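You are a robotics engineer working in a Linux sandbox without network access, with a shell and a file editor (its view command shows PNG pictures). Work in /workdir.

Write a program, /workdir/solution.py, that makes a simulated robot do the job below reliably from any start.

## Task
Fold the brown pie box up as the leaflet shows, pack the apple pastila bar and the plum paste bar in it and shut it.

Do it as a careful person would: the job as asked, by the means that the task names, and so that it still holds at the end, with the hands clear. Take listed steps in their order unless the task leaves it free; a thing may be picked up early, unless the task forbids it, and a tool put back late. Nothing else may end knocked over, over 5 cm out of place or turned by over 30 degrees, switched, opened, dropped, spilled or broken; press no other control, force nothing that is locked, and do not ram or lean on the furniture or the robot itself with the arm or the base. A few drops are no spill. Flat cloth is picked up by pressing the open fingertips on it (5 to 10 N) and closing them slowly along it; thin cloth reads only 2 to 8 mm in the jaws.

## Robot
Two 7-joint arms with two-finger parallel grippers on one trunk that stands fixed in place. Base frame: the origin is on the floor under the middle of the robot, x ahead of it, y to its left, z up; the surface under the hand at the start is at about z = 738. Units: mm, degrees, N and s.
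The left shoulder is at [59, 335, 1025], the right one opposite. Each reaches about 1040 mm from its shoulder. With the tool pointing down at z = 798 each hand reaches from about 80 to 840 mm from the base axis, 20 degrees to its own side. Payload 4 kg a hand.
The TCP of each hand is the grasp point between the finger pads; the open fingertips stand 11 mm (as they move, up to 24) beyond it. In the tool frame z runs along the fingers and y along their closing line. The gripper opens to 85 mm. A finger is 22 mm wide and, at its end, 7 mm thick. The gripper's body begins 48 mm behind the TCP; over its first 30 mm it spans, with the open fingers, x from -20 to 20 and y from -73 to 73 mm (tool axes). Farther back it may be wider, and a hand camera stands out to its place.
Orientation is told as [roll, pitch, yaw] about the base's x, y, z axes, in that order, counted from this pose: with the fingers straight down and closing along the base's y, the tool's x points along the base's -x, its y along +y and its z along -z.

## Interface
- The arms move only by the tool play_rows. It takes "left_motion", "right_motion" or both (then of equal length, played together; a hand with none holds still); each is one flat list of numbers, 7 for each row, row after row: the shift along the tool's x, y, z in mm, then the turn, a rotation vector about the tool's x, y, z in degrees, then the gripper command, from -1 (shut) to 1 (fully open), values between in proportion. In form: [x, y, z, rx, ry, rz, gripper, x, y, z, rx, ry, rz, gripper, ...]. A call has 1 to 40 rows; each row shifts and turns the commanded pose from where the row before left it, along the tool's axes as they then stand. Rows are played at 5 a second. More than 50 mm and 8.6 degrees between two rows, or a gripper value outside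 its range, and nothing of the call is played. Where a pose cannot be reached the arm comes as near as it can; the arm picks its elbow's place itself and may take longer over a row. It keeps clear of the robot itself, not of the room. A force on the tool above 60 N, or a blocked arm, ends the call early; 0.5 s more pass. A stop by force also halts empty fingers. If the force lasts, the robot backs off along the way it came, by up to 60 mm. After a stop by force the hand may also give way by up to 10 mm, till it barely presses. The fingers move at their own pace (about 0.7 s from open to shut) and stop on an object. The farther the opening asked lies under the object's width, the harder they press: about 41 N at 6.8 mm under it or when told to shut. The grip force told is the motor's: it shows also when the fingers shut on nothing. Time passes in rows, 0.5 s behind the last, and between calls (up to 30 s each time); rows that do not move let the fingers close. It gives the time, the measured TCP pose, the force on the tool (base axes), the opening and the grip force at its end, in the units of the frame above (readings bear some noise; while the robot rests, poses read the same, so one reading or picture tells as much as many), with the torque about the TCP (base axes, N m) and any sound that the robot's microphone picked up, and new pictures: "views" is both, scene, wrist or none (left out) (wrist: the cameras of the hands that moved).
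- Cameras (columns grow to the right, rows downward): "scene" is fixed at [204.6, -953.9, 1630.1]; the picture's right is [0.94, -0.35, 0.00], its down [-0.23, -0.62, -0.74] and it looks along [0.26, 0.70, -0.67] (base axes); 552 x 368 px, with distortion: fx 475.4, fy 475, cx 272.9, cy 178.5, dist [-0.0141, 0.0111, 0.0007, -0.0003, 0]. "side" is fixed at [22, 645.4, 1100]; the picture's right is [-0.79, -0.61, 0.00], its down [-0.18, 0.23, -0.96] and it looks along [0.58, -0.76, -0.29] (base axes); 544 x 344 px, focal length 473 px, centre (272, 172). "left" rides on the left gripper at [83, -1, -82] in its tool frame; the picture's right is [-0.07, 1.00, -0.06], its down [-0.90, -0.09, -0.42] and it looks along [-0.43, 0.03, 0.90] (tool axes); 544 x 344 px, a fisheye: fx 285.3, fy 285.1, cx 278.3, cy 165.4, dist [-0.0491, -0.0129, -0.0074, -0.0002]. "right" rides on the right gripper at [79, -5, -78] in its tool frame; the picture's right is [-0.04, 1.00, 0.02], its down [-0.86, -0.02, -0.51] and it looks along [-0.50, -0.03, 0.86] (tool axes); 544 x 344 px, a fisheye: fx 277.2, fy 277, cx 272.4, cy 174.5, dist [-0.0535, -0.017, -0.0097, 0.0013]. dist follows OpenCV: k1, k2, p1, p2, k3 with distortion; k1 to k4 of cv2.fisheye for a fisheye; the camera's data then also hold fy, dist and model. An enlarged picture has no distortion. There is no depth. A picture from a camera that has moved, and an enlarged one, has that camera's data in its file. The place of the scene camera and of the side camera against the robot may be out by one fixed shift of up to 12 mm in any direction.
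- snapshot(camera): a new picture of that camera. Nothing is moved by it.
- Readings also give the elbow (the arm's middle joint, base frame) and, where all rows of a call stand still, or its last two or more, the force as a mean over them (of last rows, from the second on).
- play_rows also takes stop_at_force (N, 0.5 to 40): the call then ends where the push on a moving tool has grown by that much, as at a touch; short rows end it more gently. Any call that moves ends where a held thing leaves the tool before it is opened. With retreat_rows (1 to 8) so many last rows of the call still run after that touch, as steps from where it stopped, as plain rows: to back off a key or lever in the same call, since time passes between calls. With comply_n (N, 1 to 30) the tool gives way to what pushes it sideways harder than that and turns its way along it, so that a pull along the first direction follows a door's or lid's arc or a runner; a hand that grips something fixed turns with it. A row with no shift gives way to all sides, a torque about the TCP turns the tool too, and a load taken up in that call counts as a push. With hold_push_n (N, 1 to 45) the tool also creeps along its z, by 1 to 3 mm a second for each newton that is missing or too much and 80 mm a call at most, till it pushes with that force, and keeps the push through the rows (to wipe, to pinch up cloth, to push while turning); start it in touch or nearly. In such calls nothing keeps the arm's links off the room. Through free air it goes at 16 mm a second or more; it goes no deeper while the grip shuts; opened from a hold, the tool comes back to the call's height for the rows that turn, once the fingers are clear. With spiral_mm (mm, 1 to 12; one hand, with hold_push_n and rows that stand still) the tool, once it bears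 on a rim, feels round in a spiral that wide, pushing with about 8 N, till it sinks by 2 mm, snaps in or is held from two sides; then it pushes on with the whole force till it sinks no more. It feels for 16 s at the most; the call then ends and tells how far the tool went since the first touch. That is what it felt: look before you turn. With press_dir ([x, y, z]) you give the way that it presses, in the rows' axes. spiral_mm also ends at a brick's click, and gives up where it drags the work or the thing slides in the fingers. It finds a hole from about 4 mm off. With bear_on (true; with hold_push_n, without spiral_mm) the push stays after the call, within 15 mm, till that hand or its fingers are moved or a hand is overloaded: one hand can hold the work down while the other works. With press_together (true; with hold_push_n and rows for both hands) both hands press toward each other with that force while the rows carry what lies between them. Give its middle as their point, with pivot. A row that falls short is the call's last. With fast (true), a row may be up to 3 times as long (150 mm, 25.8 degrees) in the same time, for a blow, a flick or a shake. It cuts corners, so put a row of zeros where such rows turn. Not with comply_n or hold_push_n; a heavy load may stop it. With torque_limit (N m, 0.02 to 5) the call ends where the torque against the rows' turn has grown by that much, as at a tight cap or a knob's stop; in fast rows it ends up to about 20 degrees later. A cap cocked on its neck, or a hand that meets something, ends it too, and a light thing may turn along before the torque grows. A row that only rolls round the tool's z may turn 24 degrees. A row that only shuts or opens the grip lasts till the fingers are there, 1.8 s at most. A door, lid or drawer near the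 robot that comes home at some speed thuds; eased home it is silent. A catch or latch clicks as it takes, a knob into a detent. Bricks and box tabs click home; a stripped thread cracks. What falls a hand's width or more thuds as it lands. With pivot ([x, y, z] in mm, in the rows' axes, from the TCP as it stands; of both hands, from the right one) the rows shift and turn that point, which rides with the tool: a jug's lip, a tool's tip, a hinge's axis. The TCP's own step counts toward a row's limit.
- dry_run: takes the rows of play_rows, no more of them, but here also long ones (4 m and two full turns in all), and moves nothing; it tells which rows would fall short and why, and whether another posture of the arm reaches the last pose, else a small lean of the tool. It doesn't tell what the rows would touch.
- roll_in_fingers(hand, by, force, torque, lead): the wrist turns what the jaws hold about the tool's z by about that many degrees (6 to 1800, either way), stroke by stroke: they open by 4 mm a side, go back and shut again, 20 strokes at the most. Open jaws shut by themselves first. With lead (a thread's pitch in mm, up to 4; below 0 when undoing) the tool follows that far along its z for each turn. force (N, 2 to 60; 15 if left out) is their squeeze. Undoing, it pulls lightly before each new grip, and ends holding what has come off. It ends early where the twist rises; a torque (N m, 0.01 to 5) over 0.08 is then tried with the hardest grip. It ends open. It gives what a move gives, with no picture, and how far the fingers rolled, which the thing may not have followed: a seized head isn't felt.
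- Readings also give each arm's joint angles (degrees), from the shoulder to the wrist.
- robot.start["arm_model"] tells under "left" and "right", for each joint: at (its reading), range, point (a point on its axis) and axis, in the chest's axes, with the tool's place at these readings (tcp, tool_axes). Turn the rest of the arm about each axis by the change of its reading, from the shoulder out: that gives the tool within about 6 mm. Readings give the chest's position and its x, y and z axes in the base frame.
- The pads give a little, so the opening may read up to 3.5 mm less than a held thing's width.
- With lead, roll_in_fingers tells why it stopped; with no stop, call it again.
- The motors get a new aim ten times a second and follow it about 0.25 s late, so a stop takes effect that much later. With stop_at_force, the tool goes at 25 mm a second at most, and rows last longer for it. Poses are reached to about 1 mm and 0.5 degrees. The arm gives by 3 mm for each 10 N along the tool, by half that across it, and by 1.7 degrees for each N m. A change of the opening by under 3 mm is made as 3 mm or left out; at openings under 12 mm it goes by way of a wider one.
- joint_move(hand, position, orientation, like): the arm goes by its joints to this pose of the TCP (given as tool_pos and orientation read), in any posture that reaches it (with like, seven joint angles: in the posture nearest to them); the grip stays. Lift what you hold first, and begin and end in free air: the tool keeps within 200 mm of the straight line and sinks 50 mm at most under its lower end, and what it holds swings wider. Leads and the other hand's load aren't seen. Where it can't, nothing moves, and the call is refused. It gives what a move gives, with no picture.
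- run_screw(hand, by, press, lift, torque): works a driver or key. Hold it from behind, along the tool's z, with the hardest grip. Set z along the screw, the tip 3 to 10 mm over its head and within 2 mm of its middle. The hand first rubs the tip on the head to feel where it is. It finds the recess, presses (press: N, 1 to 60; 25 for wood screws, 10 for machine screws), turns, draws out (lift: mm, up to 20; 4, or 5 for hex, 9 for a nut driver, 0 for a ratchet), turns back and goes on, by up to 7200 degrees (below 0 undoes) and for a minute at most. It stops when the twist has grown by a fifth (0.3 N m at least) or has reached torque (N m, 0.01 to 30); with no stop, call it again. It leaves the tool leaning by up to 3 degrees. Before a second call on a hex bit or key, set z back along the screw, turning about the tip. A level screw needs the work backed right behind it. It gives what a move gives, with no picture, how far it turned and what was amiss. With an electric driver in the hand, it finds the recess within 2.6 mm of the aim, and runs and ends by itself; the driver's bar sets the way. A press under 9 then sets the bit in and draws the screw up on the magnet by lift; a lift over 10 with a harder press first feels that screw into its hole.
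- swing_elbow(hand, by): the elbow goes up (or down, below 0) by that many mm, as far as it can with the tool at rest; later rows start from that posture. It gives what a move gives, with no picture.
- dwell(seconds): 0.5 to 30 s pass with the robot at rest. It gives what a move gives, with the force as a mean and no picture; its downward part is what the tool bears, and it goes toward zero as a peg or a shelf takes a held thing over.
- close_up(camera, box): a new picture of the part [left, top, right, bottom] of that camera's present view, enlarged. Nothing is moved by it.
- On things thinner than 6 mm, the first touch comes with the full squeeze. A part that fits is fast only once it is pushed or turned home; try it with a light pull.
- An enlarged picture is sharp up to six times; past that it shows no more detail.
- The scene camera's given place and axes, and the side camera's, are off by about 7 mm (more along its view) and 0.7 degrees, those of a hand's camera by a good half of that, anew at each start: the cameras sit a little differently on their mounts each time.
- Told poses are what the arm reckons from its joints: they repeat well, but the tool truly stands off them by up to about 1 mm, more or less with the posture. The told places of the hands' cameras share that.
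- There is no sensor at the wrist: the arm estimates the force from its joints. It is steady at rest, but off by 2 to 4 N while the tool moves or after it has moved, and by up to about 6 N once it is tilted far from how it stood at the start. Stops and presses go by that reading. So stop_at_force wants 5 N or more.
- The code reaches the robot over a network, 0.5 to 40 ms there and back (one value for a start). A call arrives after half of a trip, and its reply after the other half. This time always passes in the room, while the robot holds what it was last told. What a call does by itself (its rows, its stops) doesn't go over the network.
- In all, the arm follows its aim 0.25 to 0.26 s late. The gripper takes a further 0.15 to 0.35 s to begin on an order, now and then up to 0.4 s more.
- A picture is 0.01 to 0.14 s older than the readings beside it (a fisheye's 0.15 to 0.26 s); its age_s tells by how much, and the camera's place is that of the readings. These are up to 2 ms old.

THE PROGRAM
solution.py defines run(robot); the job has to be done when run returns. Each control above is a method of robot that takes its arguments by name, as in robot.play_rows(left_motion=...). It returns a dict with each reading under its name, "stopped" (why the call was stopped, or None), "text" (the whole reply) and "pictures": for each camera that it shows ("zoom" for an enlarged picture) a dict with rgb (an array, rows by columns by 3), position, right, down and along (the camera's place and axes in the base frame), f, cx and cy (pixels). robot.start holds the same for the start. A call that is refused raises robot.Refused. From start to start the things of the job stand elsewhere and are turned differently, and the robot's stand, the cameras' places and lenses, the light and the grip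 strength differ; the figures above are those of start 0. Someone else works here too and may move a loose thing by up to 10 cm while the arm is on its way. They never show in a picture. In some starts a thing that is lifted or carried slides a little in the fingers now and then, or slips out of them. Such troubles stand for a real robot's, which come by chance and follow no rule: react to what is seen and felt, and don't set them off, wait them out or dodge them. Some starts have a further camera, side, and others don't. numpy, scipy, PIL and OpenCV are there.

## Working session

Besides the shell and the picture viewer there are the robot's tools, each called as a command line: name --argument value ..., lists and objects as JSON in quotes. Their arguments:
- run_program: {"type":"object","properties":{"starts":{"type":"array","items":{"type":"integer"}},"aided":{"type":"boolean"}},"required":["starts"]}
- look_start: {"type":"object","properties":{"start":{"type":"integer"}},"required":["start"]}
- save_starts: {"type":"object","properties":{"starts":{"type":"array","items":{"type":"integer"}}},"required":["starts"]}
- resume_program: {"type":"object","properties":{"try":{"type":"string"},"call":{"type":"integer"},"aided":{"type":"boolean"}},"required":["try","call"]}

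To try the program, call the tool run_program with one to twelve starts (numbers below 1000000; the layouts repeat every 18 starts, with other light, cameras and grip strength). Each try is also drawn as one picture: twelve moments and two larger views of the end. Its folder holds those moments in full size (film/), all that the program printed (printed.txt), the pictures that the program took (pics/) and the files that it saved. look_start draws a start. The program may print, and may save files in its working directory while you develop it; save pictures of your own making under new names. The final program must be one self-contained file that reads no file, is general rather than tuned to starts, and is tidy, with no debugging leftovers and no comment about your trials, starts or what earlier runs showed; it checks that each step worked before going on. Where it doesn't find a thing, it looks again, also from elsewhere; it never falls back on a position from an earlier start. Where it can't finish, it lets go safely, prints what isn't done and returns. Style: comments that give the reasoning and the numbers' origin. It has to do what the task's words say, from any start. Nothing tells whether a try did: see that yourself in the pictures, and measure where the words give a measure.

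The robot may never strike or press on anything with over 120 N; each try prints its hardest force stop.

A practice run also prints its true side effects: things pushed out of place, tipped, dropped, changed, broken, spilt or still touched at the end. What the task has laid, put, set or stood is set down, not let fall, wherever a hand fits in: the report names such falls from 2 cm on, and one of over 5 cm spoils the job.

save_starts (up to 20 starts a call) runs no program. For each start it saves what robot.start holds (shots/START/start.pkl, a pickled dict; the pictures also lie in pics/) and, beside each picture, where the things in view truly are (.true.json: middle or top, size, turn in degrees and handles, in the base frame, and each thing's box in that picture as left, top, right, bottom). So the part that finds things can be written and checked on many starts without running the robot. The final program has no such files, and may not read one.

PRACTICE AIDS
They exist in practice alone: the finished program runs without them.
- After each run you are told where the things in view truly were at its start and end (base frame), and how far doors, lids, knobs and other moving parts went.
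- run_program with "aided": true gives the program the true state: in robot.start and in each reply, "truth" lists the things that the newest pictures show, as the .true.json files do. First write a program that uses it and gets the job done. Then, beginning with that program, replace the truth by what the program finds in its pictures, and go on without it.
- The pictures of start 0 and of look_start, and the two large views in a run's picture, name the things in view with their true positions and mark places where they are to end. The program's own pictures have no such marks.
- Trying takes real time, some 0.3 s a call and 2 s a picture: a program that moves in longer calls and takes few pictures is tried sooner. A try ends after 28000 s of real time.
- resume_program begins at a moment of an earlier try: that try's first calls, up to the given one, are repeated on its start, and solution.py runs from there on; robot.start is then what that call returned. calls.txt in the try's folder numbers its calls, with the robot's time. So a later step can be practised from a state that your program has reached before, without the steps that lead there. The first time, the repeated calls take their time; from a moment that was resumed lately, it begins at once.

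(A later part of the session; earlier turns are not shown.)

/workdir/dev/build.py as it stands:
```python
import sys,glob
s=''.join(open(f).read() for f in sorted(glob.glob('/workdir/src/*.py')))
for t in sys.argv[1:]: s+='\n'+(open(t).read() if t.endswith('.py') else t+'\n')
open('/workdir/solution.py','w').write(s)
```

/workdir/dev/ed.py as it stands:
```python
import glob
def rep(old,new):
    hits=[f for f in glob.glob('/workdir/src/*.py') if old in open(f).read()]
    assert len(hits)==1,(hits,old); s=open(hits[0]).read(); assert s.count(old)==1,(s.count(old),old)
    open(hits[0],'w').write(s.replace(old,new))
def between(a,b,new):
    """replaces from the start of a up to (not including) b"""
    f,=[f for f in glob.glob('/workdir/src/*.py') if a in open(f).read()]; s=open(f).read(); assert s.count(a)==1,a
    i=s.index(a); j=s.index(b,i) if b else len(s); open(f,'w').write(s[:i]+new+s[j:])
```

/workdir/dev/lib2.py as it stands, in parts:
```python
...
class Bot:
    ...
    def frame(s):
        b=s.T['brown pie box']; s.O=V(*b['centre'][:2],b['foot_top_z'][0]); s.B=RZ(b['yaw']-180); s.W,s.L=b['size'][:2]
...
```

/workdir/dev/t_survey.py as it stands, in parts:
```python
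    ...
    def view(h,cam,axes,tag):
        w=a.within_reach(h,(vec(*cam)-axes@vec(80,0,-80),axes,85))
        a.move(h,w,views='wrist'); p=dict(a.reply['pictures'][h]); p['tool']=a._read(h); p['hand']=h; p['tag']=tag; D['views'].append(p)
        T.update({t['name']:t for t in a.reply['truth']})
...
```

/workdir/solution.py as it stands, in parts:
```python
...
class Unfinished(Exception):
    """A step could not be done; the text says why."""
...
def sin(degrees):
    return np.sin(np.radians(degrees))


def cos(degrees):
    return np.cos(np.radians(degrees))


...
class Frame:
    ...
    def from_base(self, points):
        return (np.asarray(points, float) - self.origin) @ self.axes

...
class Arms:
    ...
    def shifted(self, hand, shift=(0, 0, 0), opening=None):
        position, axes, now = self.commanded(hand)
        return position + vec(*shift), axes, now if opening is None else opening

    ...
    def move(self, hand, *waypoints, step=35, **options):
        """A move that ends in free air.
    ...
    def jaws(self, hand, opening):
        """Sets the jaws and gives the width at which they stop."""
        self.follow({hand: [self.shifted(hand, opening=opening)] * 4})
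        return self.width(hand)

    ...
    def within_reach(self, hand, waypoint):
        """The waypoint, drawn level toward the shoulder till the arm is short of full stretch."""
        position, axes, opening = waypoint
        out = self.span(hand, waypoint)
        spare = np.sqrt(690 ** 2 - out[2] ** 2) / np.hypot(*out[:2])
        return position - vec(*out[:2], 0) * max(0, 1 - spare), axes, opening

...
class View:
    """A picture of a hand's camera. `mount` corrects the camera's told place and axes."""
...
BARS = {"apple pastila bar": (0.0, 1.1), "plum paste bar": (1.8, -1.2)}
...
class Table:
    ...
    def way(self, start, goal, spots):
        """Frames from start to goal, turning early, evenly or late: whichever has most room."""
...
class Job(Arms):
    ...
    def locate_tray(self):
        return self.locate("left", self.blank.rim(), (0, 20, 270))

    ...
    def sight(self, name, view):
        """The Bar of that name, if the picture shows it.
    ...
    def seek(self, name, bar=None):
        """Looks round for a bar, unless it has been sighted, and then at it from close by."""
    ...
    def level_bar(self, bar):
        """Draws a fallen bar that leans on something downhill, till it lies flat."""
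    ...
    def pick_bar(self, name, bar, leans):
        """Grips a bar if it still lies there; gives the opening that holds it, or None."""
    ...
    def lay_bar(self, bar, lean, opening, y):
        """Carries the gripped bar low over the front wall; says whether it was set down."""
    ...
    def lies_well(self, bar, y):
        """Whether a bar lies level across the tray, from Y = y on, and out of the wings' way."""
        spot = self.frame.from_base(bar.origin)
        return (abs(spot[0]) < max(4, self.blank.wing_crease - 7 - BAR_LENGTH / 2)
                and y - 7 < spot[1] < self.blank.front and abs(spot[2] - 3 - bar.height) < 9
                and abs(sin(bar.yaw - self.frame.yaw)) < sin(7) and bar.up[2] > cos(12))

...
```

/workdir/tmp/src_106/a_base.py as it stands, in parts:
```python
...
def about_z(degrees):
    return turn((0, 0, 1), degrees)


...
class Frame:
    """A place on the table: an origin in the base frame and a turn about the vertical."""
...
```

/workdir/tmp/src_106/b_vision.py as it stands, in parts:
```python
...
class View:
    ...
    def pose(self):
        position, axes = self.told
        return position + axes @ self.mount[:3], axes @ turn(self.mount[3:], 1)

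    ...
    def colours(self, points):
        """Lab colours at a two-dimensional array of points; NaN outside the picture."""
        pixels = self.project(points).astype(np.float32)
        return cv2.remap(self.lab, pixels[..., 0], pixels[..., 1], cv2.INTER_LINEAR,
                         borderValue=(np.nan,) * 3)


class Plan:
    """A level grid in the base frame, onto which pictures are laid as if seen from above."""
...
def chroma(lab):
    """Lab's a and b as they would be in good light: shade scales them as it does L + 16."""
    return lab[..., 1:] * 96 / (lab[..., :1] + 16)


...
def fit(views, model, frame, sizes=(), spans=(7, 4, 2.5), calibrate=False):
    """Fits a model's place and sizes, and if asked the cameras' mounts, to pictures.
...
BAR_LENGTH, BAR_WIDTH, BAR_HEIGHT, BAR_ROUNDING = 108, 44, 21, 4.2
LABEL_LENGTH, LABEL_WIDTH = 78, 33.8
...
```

View /workdir/tmp/pack191.png

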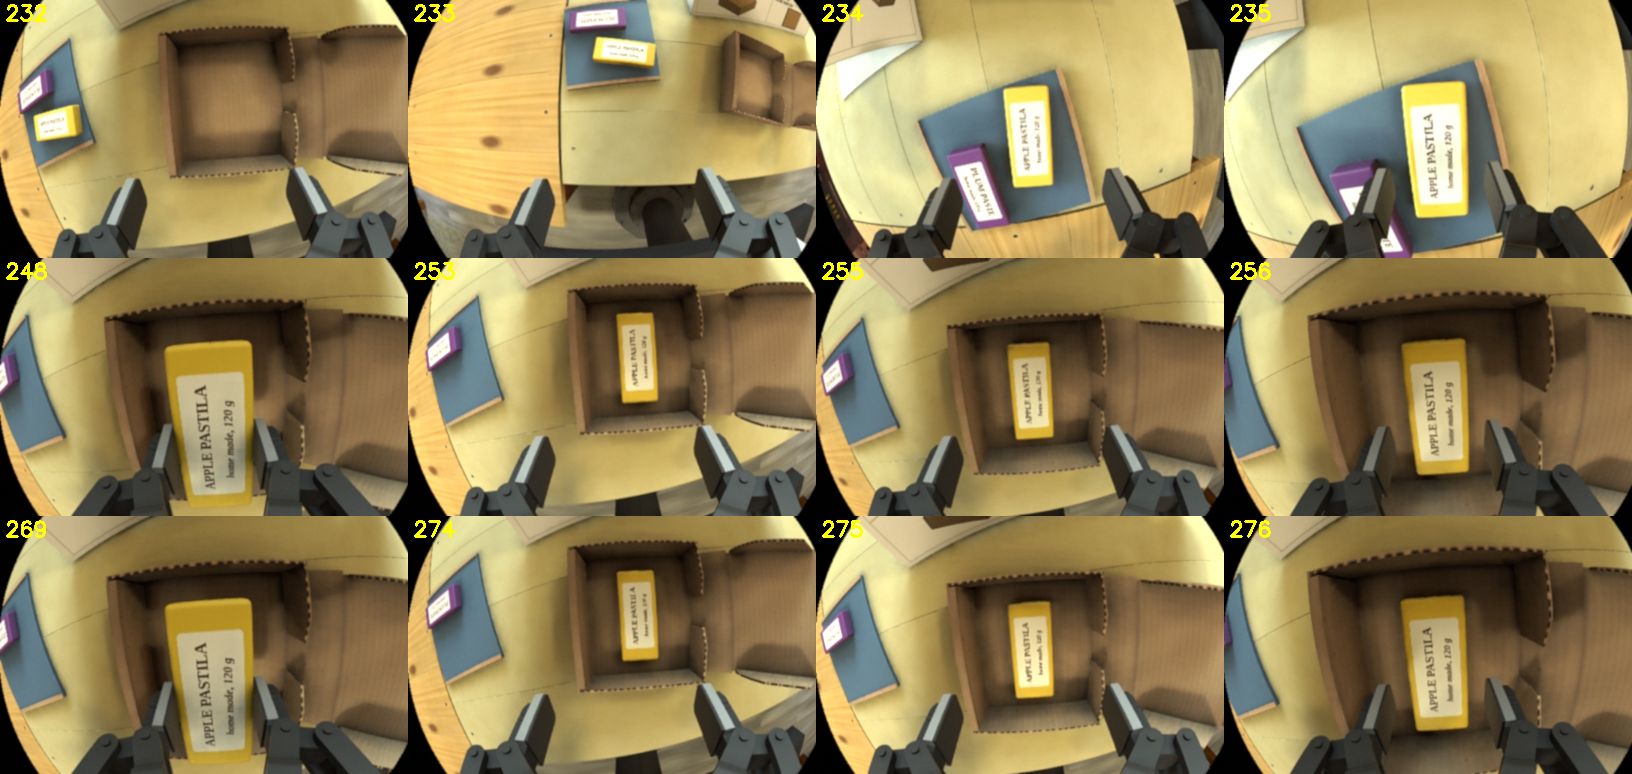

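```bash
cd /workdir && cat > tmp/sight_replay.py <<'E'
import glob,json,sys
exec(''.join(open(f).read() for f in sorted(glob.glob('/workdir/src/*.py'))))
Z=dict(zip(range(18),(740,743,747,749,732,742,739,737,733,747,739,738,746,732,733,738,742,745)))
def load(p):
    d=json.load(open(p[:-4]+'.json')); d['rgb']=cv2.imread(p)[...,::-1].copy(); return View(d,'left',np.zeros(6))
if __name__=='__main__':
    run,name=sys.argv[1],[n for n in BARS if n.startswith(sys.argv[2])][0]; table=Z[int(run.split('start')[1])%18]-1.5
    for n in sys.argv[3:]:
        v=load(f'/workdir/runs/{run}/pics/{n}_left.png'); o=n
        for f in find_label,find_wrapper:
            b=f(v,BARS[name],table)
            o+=f' | {f.__name__[5:]} '+('None' if b is None else f'{np.round(b.origin[:2],1)} top {b.origin[2]-table:.1f} yaw {b.yaw:.1f} tilt {np.degrees(np.arccos(b.up[2])):.1f} w {b.width}')
        print(o)
E
python3 tmp/sight_replay.py 117_start191 apple 234 235 253 255 256 274 294 314 334 354 374 395; python3 tmp/sight_replay.py 116_start47888 plum 286 287 288 307; sed -n 333,448p solution.py; sed -n 595,629p solution.py
```

```text
234 | label [595.8 134. ] top 27.4 yaw 78.4 tilt nan w 44 | wrapper [595.7 134.8] top 25.6 yaw 78.1 tilt 0.0 w 44
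235 | label [596.  134.3] top 28.1 yaw 78.3 tilt 0.0 w 44 | wrapper [595.8 135.2] top 27.2 yaw 78.0 tilt 0.0 w 44
253 | label None | wrapper [ 539.9 -130.5] top 33.8 yaw 165.8 tilt 0.0 w 44
255 | label [ 539.6 -131.4] top 24.0 yaw 165.9 tilt 0.0 w 44 | wrapper [ 541.  -131.8] top 32.0 yaw 165.8 tilt 0.0 w 44
256 | label [ 539.  -130.8] top 23.3 yaw 165.9 tilt 0.0 w 44 | wrapper [ 540.1 -131.1] top 28.3 yaw 166.0 tilt 0.0 w 44
274 | label None | wrapper [ 539.6 -130.6] top 33.3 yaw 165.9 tilt 0.0 w 44
294 | label None | wrapper [ 540.5 -130.5] top 33.4 yaw 166.1 tilt 0.0 w 44
314 | label None | wrapper [ 540.1 -130.1] top 34.8 yaw 166.1 tilt 0.0 w 44
334 | label None | wrapper [ 540.2 -131.5] top 34.0 yaw 166.1 tilt 0.0 w 44
354 | label None | wrapper [ 539.8 -130. ] top 34.2 yaw 166.0 tilt 0.0 w 44
374 | label None | wrapper [ 540.  -130.6] top 32.6 yaw 166.4 tilt 0.0 w 44
395 | label None | wrapper [ 541.3 -131.7] top 34.4 yaw 166.1 tilt 0.0 w 44
286 | label [ 514.3 -241.3] top 18.3 yaw 165.4 tilt nan w 44 | wrapper [ 513.9 -241.6] top 18.0 yaw 165.3 tilt 0.0 w 44
287 | label [ 514.3 -241.9] top 19.4 yaw 165.3 tilt nan w 44 | wrapper [ 513.6 -241.8] top 18.8 yaw 165.1 tilt 0.0 w 44
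288 | label [ 513.3 -242.2] top 18.4 yaw 165.0 tilt nan w 44 | wrapper [ 512.8 -241.9] top 19.0 yaw 165.3 tilt 0.0 w 44
307 | label [ 517.4 -233.3] top 17.6 yaw 165.5 tilt 0.0 w 44 | wrapper [ 516.9 -233.7] top 17.3 yaw 165.6 tilt 0.0 w 44
def chroma(lab):
    """Lab's a and b as they would be in good light: shade scales them as it does L + 16."""
    return lab[..., 1:] * 96 / (lab[..., :1] + 16)


class Lines:
    """Points along straight lines of a model: cut edges, and creases, which show dark.

    A line is (is_crease, x0, y0, x1, y1, z), with a second z if it slopes; each is cut into
    `counts` pieces.
    """

    def __init__(self, lines, counts=None, spacing=7):
        lines = np.array(lines, float)
        starts = lines[:, [1, 2, 5]]
        runs = lines[:, [3, 4, -1]] - starts
        lengths = np.linalg.norm(runs, axis=1)
        self.counts = np.ceil(lengths / spacing).astype(int) if counts is None else counts
        line = np.repeat(np.arange(len(lines)), self.counts)
        part = np.concatenate([(np.arange(count) + 0.5) / count for count in self.counts])
        self.points = starts[line] + runs[line] * part[:, None]
        self.along = (runs / lengths[:, None])[line]
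        self.across = np.cross((0, 0, 1), self.along)
        self.crease = lines[line, 0] > 0


def search(view, plan, models, yaws, keep):
    """The likeliest (model index, frame) pairs, by how well the edges' directions agree."""
    image = cv2.GaussianBlur(view.colours(plan.points) * LAB_WEIGHT, (0, 0), 0.6)
    slope = np.nan_to_num(np.gradient(image, axis=0) + 1j * np.gradient(image, axis=1))
    # Squaring makes a slope's sign irrelevant; the divisor lets faint edges count like bold ones.
    field = (slope ** 2).sum(2) / ((abs(slope) ** 2).sum(2) + 0.7 ** 2)
    field = ndimage.gaussian_filter(field, 1)
    spectrum = np.fft.fft2(field)
    found = []
    for index, model in enumerate(models):
        lines = Lines(model, spacing=plan.cell)
        for yaw in yaws:
            cells = np.round(lines.points @ about_z(yaw).T / plan.cell).astype(int)
            across = lines.across @ about_z(yaw).T
            pattern = np.zeros(plan.shape, complex)
            pattern[cells[:, 0], cells[:, 1]] = (across[:, 0] + 1j * across[:, 1]) ** 2
            scores = np.fft.ifft2(spectrum * np.fft.fft2(pattern).conj()).real / len(cells)
            best = np.unravel_index(scores.argmax(), plan.shape)
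            found.append((scores[best], index, (*plan.points[best][:2], yaw)))
    return [entry[1:] for entry in sorted(found, reverse=True)[:keep]]


def measure(view, frame, lines, span):
    """Looks up to `span` mm to either side of each model point for its edge or crease.

    Gives the offsets across the lines, and how distinct each find is (NaN where out of view).
    """
    offsets = np.arange(-span - 6, span + 6.1, 0.5)
    spots = lines.points[:, None] + lines.across[:, None] * offsets[:, None]
    profile = np.mean([view.colours(frame.to_base(spots + lines.along[:, None] * shift))
                       for shift in np.linspace(-3, 3, 5)], 0) * LAB_WEIGHT
    edge = np.linalg.norm(ndimage.gaussian_filter1d(profile, 2, axis=1, order=1), axis=2) * 5
    dark = ndimage.gaussian_filter1d(profile[..., 0], 4.5, axis=1, order=2, truncate=5) * 90
    response = np.where(lines.crease[:, None], dark, edge)[:, 11:-11]
    seen = np.isfinite(profile).all((1, 2))
    response[~seen] = 0
    best = response[:, 1:-1].argmax(1) + 1
    before, peak, after = (response[np.arange(len(best)), best + k] for k in (-1, 0, 1))
    between = (after - before) / np.maximum(2 * (2 * peak - before - after), 1e-6)
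    distinct = np.where((peak >= before) & (peak >= after), np.maximum(peak, 0), 0)
    return offsets[best + 11] + 0.5 * np.clip(between, -1, 1), np.where(seen, distinct, np.nan)


def fit(views, model, frame, sizes=(), spans=(7, 4, 2.5), calibrate=False):
    """Fits a model's place and sizes, and if asked the cameras' mounts, to pictures.

    Gives the frame, the sizes and the share of the visible model points that were found.
    """
    hands = sorted({view.hand for view in views}) if calibrate else []
    mounts = [next(view.mount for view in views if view.hand == hand) for hand in hands]
    values = np.r_[frame.origin[:2], frame.yaw, sizes, np.ravel(mounts)]
    counts, split = Lines(model(*sizes)).counts, 3 + len(sizes)

    def unpack(values):
        for mount, new in zip(mounts, values[split:].reshape(-1, 6)):
            mount[:] = new
        return (Frame(*values[:2], frame.origin[2], values[2]),
                Lines(model(*values[3:split]), counts))

    for span in spans:
        place, lines = unpack(values)
        finds, hits = [], []
        for view in views:
            offset, distinct = measure(view, place, lines, span)
            hits.append(((abs(offset) < 1.2) & (distinct > 1))[np.isfinite(distinct)])
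            use = distinct > 0.7
            spots = (lines.points + lines.across * offset[:, None])[use]
            pixels, across, along = (view.project(place.to_base(spots + shift))
                                     for shift in (0, lines.across[use], lines.along[use]))
            # The row of this inverse turns a step in pixels into millimetres across the line.
            gauge = np.linalg.inv(np.stack([across - pixels, along - pixels], -1))[:, 0]
            finds.append((view, use, pixels, gauge, np.minimum(distinct[use] / 3, 1) ** 0.5))

        def misses(values):
            place, lines = unpack(values)
            points = place.to_base(lines.points)
            errors = [((view.project(points[use]) - pixels) * gauge).sum(1) * weight
                      for view, use, pixels, gauge, weight in finds]
            # A hand camera is told to sit within about 4 mm and 0.4 degrees of its data.
            prior = values[split:] / np.tile([4, 4, 4, 0.4, 0.4, 0.4], len(mounts))
            return np.concatenate(errors + [prior / 2] * 40)

        values = least_squares(misses, values, loss="cauchy", f_scale=max(0.7, span / 5),
                               x_scale="jac", max_nfev=15).x
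    hits = np.concatenate(hits)
    return unpack(values)[0], values[3:split], hits.sum() / max(len(hits), counts.sum() / 2)


# ---------------------------------------------------------------------------- the box

def find_wrapper(view, hue, table):
    """The Bar of this hue by its outline alone, as when it lies on another face; or None."""
    plan = Plan(view.pose()[0], (280, 360), table + 27, 1)
    colour = np.nan_to_num(chroma(view.colours(plan.points)) @ np.float32(hue))
    wrapper = cv2.blur(colour, (3, 3)) > 54
    blobs = ndimage.label(ndimage.binary_dilation(wrapper, iterations=8))[0] * wrapper
    ways = vec(cos(np.arange(0, 360, 15)), sin(np.arange(0, 360, 15)))
    block = np.mgrid[-0.5:0.5:5j, -0.5:0.5:2j, -0.5:0.5:2j].reshape(3, -1).T
    rounding = BAR_ROUNDING * (view.pose()[1][:, :2] @ ways).T

    def reach(points):
        """How far points reach in the picture, in each of 24 directions."""
        return (view.project(points.reshape(-1, 3)) @ ways).max(0)

    def misses(values, width, outline):
        bar = Bar(values[:3], values[3], width=width)
        core = block * (vec(BAR_LENGTH, bar.width, bar.height) - 2 * BAR_ROUNDING)
        return reach(bar.to_base(core - (0, 0, bar.height / 2))[:, None] + rounding) - outline

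    fits = []
    for blob in np.flatnonzero(abs(np.bincount(blobs.ravel()) - 5000) < 3800):  # areas in mm2
        points = plan.points[blobs == blob]
        along = np.linalg.eigh(np.cov(points[:, :2].T))[1][:, 1]
        guess = *points.mean(0), np.degrees(np.arctan2(along[1], along[0]))
        for width in BAR_WIDTH, BAR_HEIGHT:
            result = least_squares(misses, guess, args=(width, reach(points)))
            bar = Bar(result.x[:3], result.x[3], width=width)
            if -12 < bar.origin[2] - bar.height - table < 30:
                fits.append((np.sqrt(np.mean(result.fun ** 2)), bar))
    pixels, bar = min(fits, key=lambda entry: entry[0], default=(0, None))
    return bar if pixels < 1.2 else None


# ---------------------------------------------------------------------------- the table
/workdir/tmp/sight_replay.py:12: RuntimeWarning: invalid value encountered in arccos
  o+=f' | {f.__name__[5:]} '+('None' if b is None else f'{np.round(b.origin[:2],1)} top {b.origin[2]-table:.1f} yaw {b.yaw:.1f} tilt {np.degrees(np.arccos(b.up[2])):.1f} w {b.width}')
/workdir/tmp/sight_replay.py:12: RuntimeWarning: invalid value encountered in arccos
  o+=f' | {f.__name__[5:]} '+('None' if b is None else f'{np.round(b.origin[:2],1)} top {b.origin[2]-table:.1f} yaw {b.yaw:.1f} tilt {np.degrees(np.arccos(b.up[2])):.1f} w {b.width}')
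```

```bash
cd /workdir && cat > tmp/label_scores.py <<'E'
import sys; sys.argv=sys.argv[:1]
from sight_replay import *
import pickle
from multiprocessing import Pool
cv2.setNumThreads(1)
def parts(view,hue,table):
    plan = Plan(view.pose()[0], (280, 360), table + 27, 2)
    image = view.colours(plan.points)
    wrapper = np.nan_to_num(np.clip(chroma(image) @ np.float32(hue), 0, 60))
    dimness = np.maximum(np.nanpercentile(image[..., 0], 99.5) - image[..., 0], 0)
    off_white = np.nan_to_num(np.linalg.norm(chroma(image), axis=2) + dimness / 4, nan=60)
    cells = np.moveaxis(np.mgrid[-32:33, -32:33], 0, -1) * plan.cell
    g=[]
    for yaw in range(0, 180, 5):
        spots = abs(cells @ about_z(yaw)[:2, :2])
        label = (spots < (LABEL_LENGTH / 2, LABEL_WIDTH / 2)).all(2)
        rim = (spots < (BAR_LENGTH / 2, BAR_WIDTH / 2)).all(2) & ~label
        a=cv2.filter2D(wrapper, -1, rim / rim.sum() - label / label.sum()); b=cv2.filter2D(off_white, -1, label / label.sum()) / 2
        best = np.unravel_index((a-b).argmax(), plan.shape)
        g.append(((a-b)[best],a[best],b[best],*plan.points[best][:2], yaw))
    s,a,b,x,y,yaw=max(g)
    fr,(top,),share=fit([view], label_lines, Frame(x,y,table,yaw), (27,), (3, 2.5, 2, 2))
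    return s,a,b,share,top,*fr.origin[:2]
def one(d):
    table=Z[int(d.split('start')[1])%18]-1.5; ps=sorted(glob.glob(d+'/pics/*left.png'))[5:17]; out=[]
    for i,p in enumerate(ps):
        v=load(p)
        for n in BARS:
            try: out.append((d.split('/')[-1],i,p.split('/')[-1][:3],n[:4],*parts(v,BARS[n],table)))
            except Exception as e: pass
    return out
if __name__=='__main__':
    ds=[d for r in('106','107','108','116','117') for d in sorted(glob.glob(f'/workdir/runs/{r}_*'))]
    with Pool(4) as P: R=sum(P.map(one,ds),[])
    pickle.dump(R,open('/workdir/tmp/label_scores.pkl','wb')); print(len(ds),len(R))
E
cd tmp && nproc && time python3 label_scores.py 2>&1 | tail -3 && python3 - <<'E'
import pickle,numpy as np
R=pickle.load(open('label_scores.pkl','rb'))
for n,idx in (('appl',(1,2,3,5)),('plum',(7,8,9,11))):
    for i in idx:
        r=sorted([x for x in R if x[3]==n and x[1]==i and not (n=='plum' and x[0]=='117_start191')],key=lambda x:x[4])
        print(n,i,'median %.0f'%np.median([x[4] for x in r]),'| lowest',[(x[0][9:],round(float(x[4])),round(float(x[5])),round(float(x[7]),2),round(float(x[8]))) for x in r[:4]])
E
```

```text
2
49 1152
appl 1 median 37 | lowest [('142', 22, 33, 1.0, 33), ('402219', 22, 34, 1.0, 21), ('149', 24, 35, 1.0, 27), ('151', 24, 35, 1.0, 33)]
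appl 2 median 39 | lowest [('149', 23, 35, 1.0, 30), ('142', 24, 35, 1.0, 33), ('402219', 24, 34, 1.0, 22), ('123467', 27, 37, 1.0, 31)]
appl 3 median 36 | lowest [('402219', 18, 30, 1.0, 22), ('149', 22, 34, 1.0, 29), ('146', 24, 33, 1.0, 21), ('142', 25, 36, 1.0, 32)]
appl 5 median 27 | lowest [('191', 10, 23, 0.5, 18), ('151', 11, 29, 1.0, 27), ('402219', 15, 30, 1.0, 15), ('560321', 15, 31, 1.0, 19)]
plum 7 median 49 | lowest [('734105', -2, 13, 0.21, 27), ('137', 20, 32, 1.0, 28), ('808080', 41, 51, 1.0, 44), ('402219', 43, 52, 1.0, 24)]
plum 8 median 49 | lowest [('184', 42, 47, 1.0, 28), ('402219', 43, 51, 1.0, 22), ('152', 43, 47, 1.0, 32), ('142', 44, 53, 1.0, 34)]
plum 9 median 46 | lowest [('402219', 37, 48, 1.0, 23), ('136', 38, 49, 1.0, 24), ('808080', 39, 47, 1.0, 38), ('500003', 41, 48, 1.0, 19)]
plum 11 median 42 | lowest [('734105', 24, 31, 0.71, 19), ('136', 32, 45, 1.0, 20), ('500003', 32, 42, 1.0, 13), ('139', 32, 42, 1.0, 16)]
real	4m14.276s
user	8m19.423s
sys	0m4.181s
```

```bash
cd /workdir && PYTHONPATH=dev python3 - <<'E'
from ed import *
between('    def lies_well(self, bar, y):','    def pack_apple_bar','''    def lies_well(self, bar, y):
        """Whether a bar lies level across the tray, from Y = y on, and out of the wings' way."""
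        spot = self.frame.from_base(bar.origin)
        # One picture tells a height to about 10 mm; on the other bar it would lie 21 mm up.
        return (abs(spot[0]) < max(4, self.blank.wing_crease - 7 - BAR_LENGTH / 2)
                and y - 7 < spot[1] < self.blank.front and spot[2] - 3 - bar.height < 13
                and abs(sin(bar.yaw - self.frame.yaw)) < sin(7) and bar.up[2] > cos(12))

    def pack(self, name, y):
        """Lays a bar across the tray at Y = y. One that slips out is sought and taken anew."""
        def is_laid():
            return bar and not slipped and self.lies_well(bar, y)

        self.locate_tray()
        bar, slipped = None, False
        for _ in range(8):
            bar = self.seek(name, bar)
            if is_laid():  # this closer look overrules the one at the whole tray
                return
            if abs(bar.up @ bar.axes[:, 1]) > sin(12):
                self.level_bar(bar)
                continue
            leans = self.leans(bar)
            opening = self.pick_bar(name, bar, leans)
            self.carrying = opening is not None
            slipped = self.carrying and not self.lay_bar(bar, leans[0], opening, y)
            self.carrying = False
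            self.jaws("left", max(bar.width + 4, self.opening["left"]))
            self.move("left", self.within_reach("left", self.shifted("left", (0, 0, 70))), step=15)
            bar = self.sight(name, self.locate_tray())
            if is_laid():
                return
        raise Unfinished(f"the {name} can't be laid in the box")

''')
E
python3 dev/build.py && cp solution.py tmp/final_118.py && awk 'length>100' solution.py | wc -l && diff tmp/final_116.py solution.py
python3 -c "
for s in (191,300017,412345,523456,634567,745678,856789,967890,178901,289012,390123,401234): print(s,s%18,end='; ')"
```

```text
0
1446a1447
>         # One picture tells a height to about 10 mm; on the other bar it would lie 21 mm up.
1448c1449
<                 and y - 7 < spot[1] < self.blank.front and abs(spot[2] - 3 - bar.height) < 9
---
>                 and y - 7 < spot[1] < self.blank.front and spot[2] - 3 - bar.height < 13
1452a1454,1456
>         def is_laid():
>             return bar and not slipped and self.lies_well(bar, y)
> 
1454c1458
<         bar = None
---
>         bar, slipped = None, False
1456a1461,1462
>             if is_laid():  # this closer look overrules the one at the whole tray
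>                 return
1468c1474
<             if bar and not slipped and self.lies_well(bar, y):
---
>             if is_laid():
191 11; 300017 11; 412345 1; 523456 16; 634567 13; 745678 10; 856789 7; 967890 12; 178901 17; 289012 4; 390123 9; 401234 14; 
```

```bash
cd /workdir && cmp solution.py tmp/final_118.py && wc solution.py && python3 -m py_compile solution.py && diff tmp/final_116.py solution.py
```

```text
 1612 10123 81639 solution.py
1446a1447
>         # One picture tells a height to about 10 mm; on the other bar it would lie 21 mm up.
1448c1449
<                 and y - 7 < spot[1] < self.blank.front and abs(spot[2] - 3 - bar.height) < 9
---
>                 and y - 7 < spot[1] < self.blank.front and spot[2] - 3 - bar.height < 13
1452a1454,1456
>         def is_laid():
>             return bar and not slipped and self.lies_well(bar, y)
> 
1454c1458
<         bar = None
---
>         bar, slipped = None, False
1456a1461,1462
>             if is_laid():  # this closer look overrules the one at the whole tray
>                 return
1468c1474
<             if bar and not slipped and self.lies_well(bar, y):
---
>             if is_laid():
```

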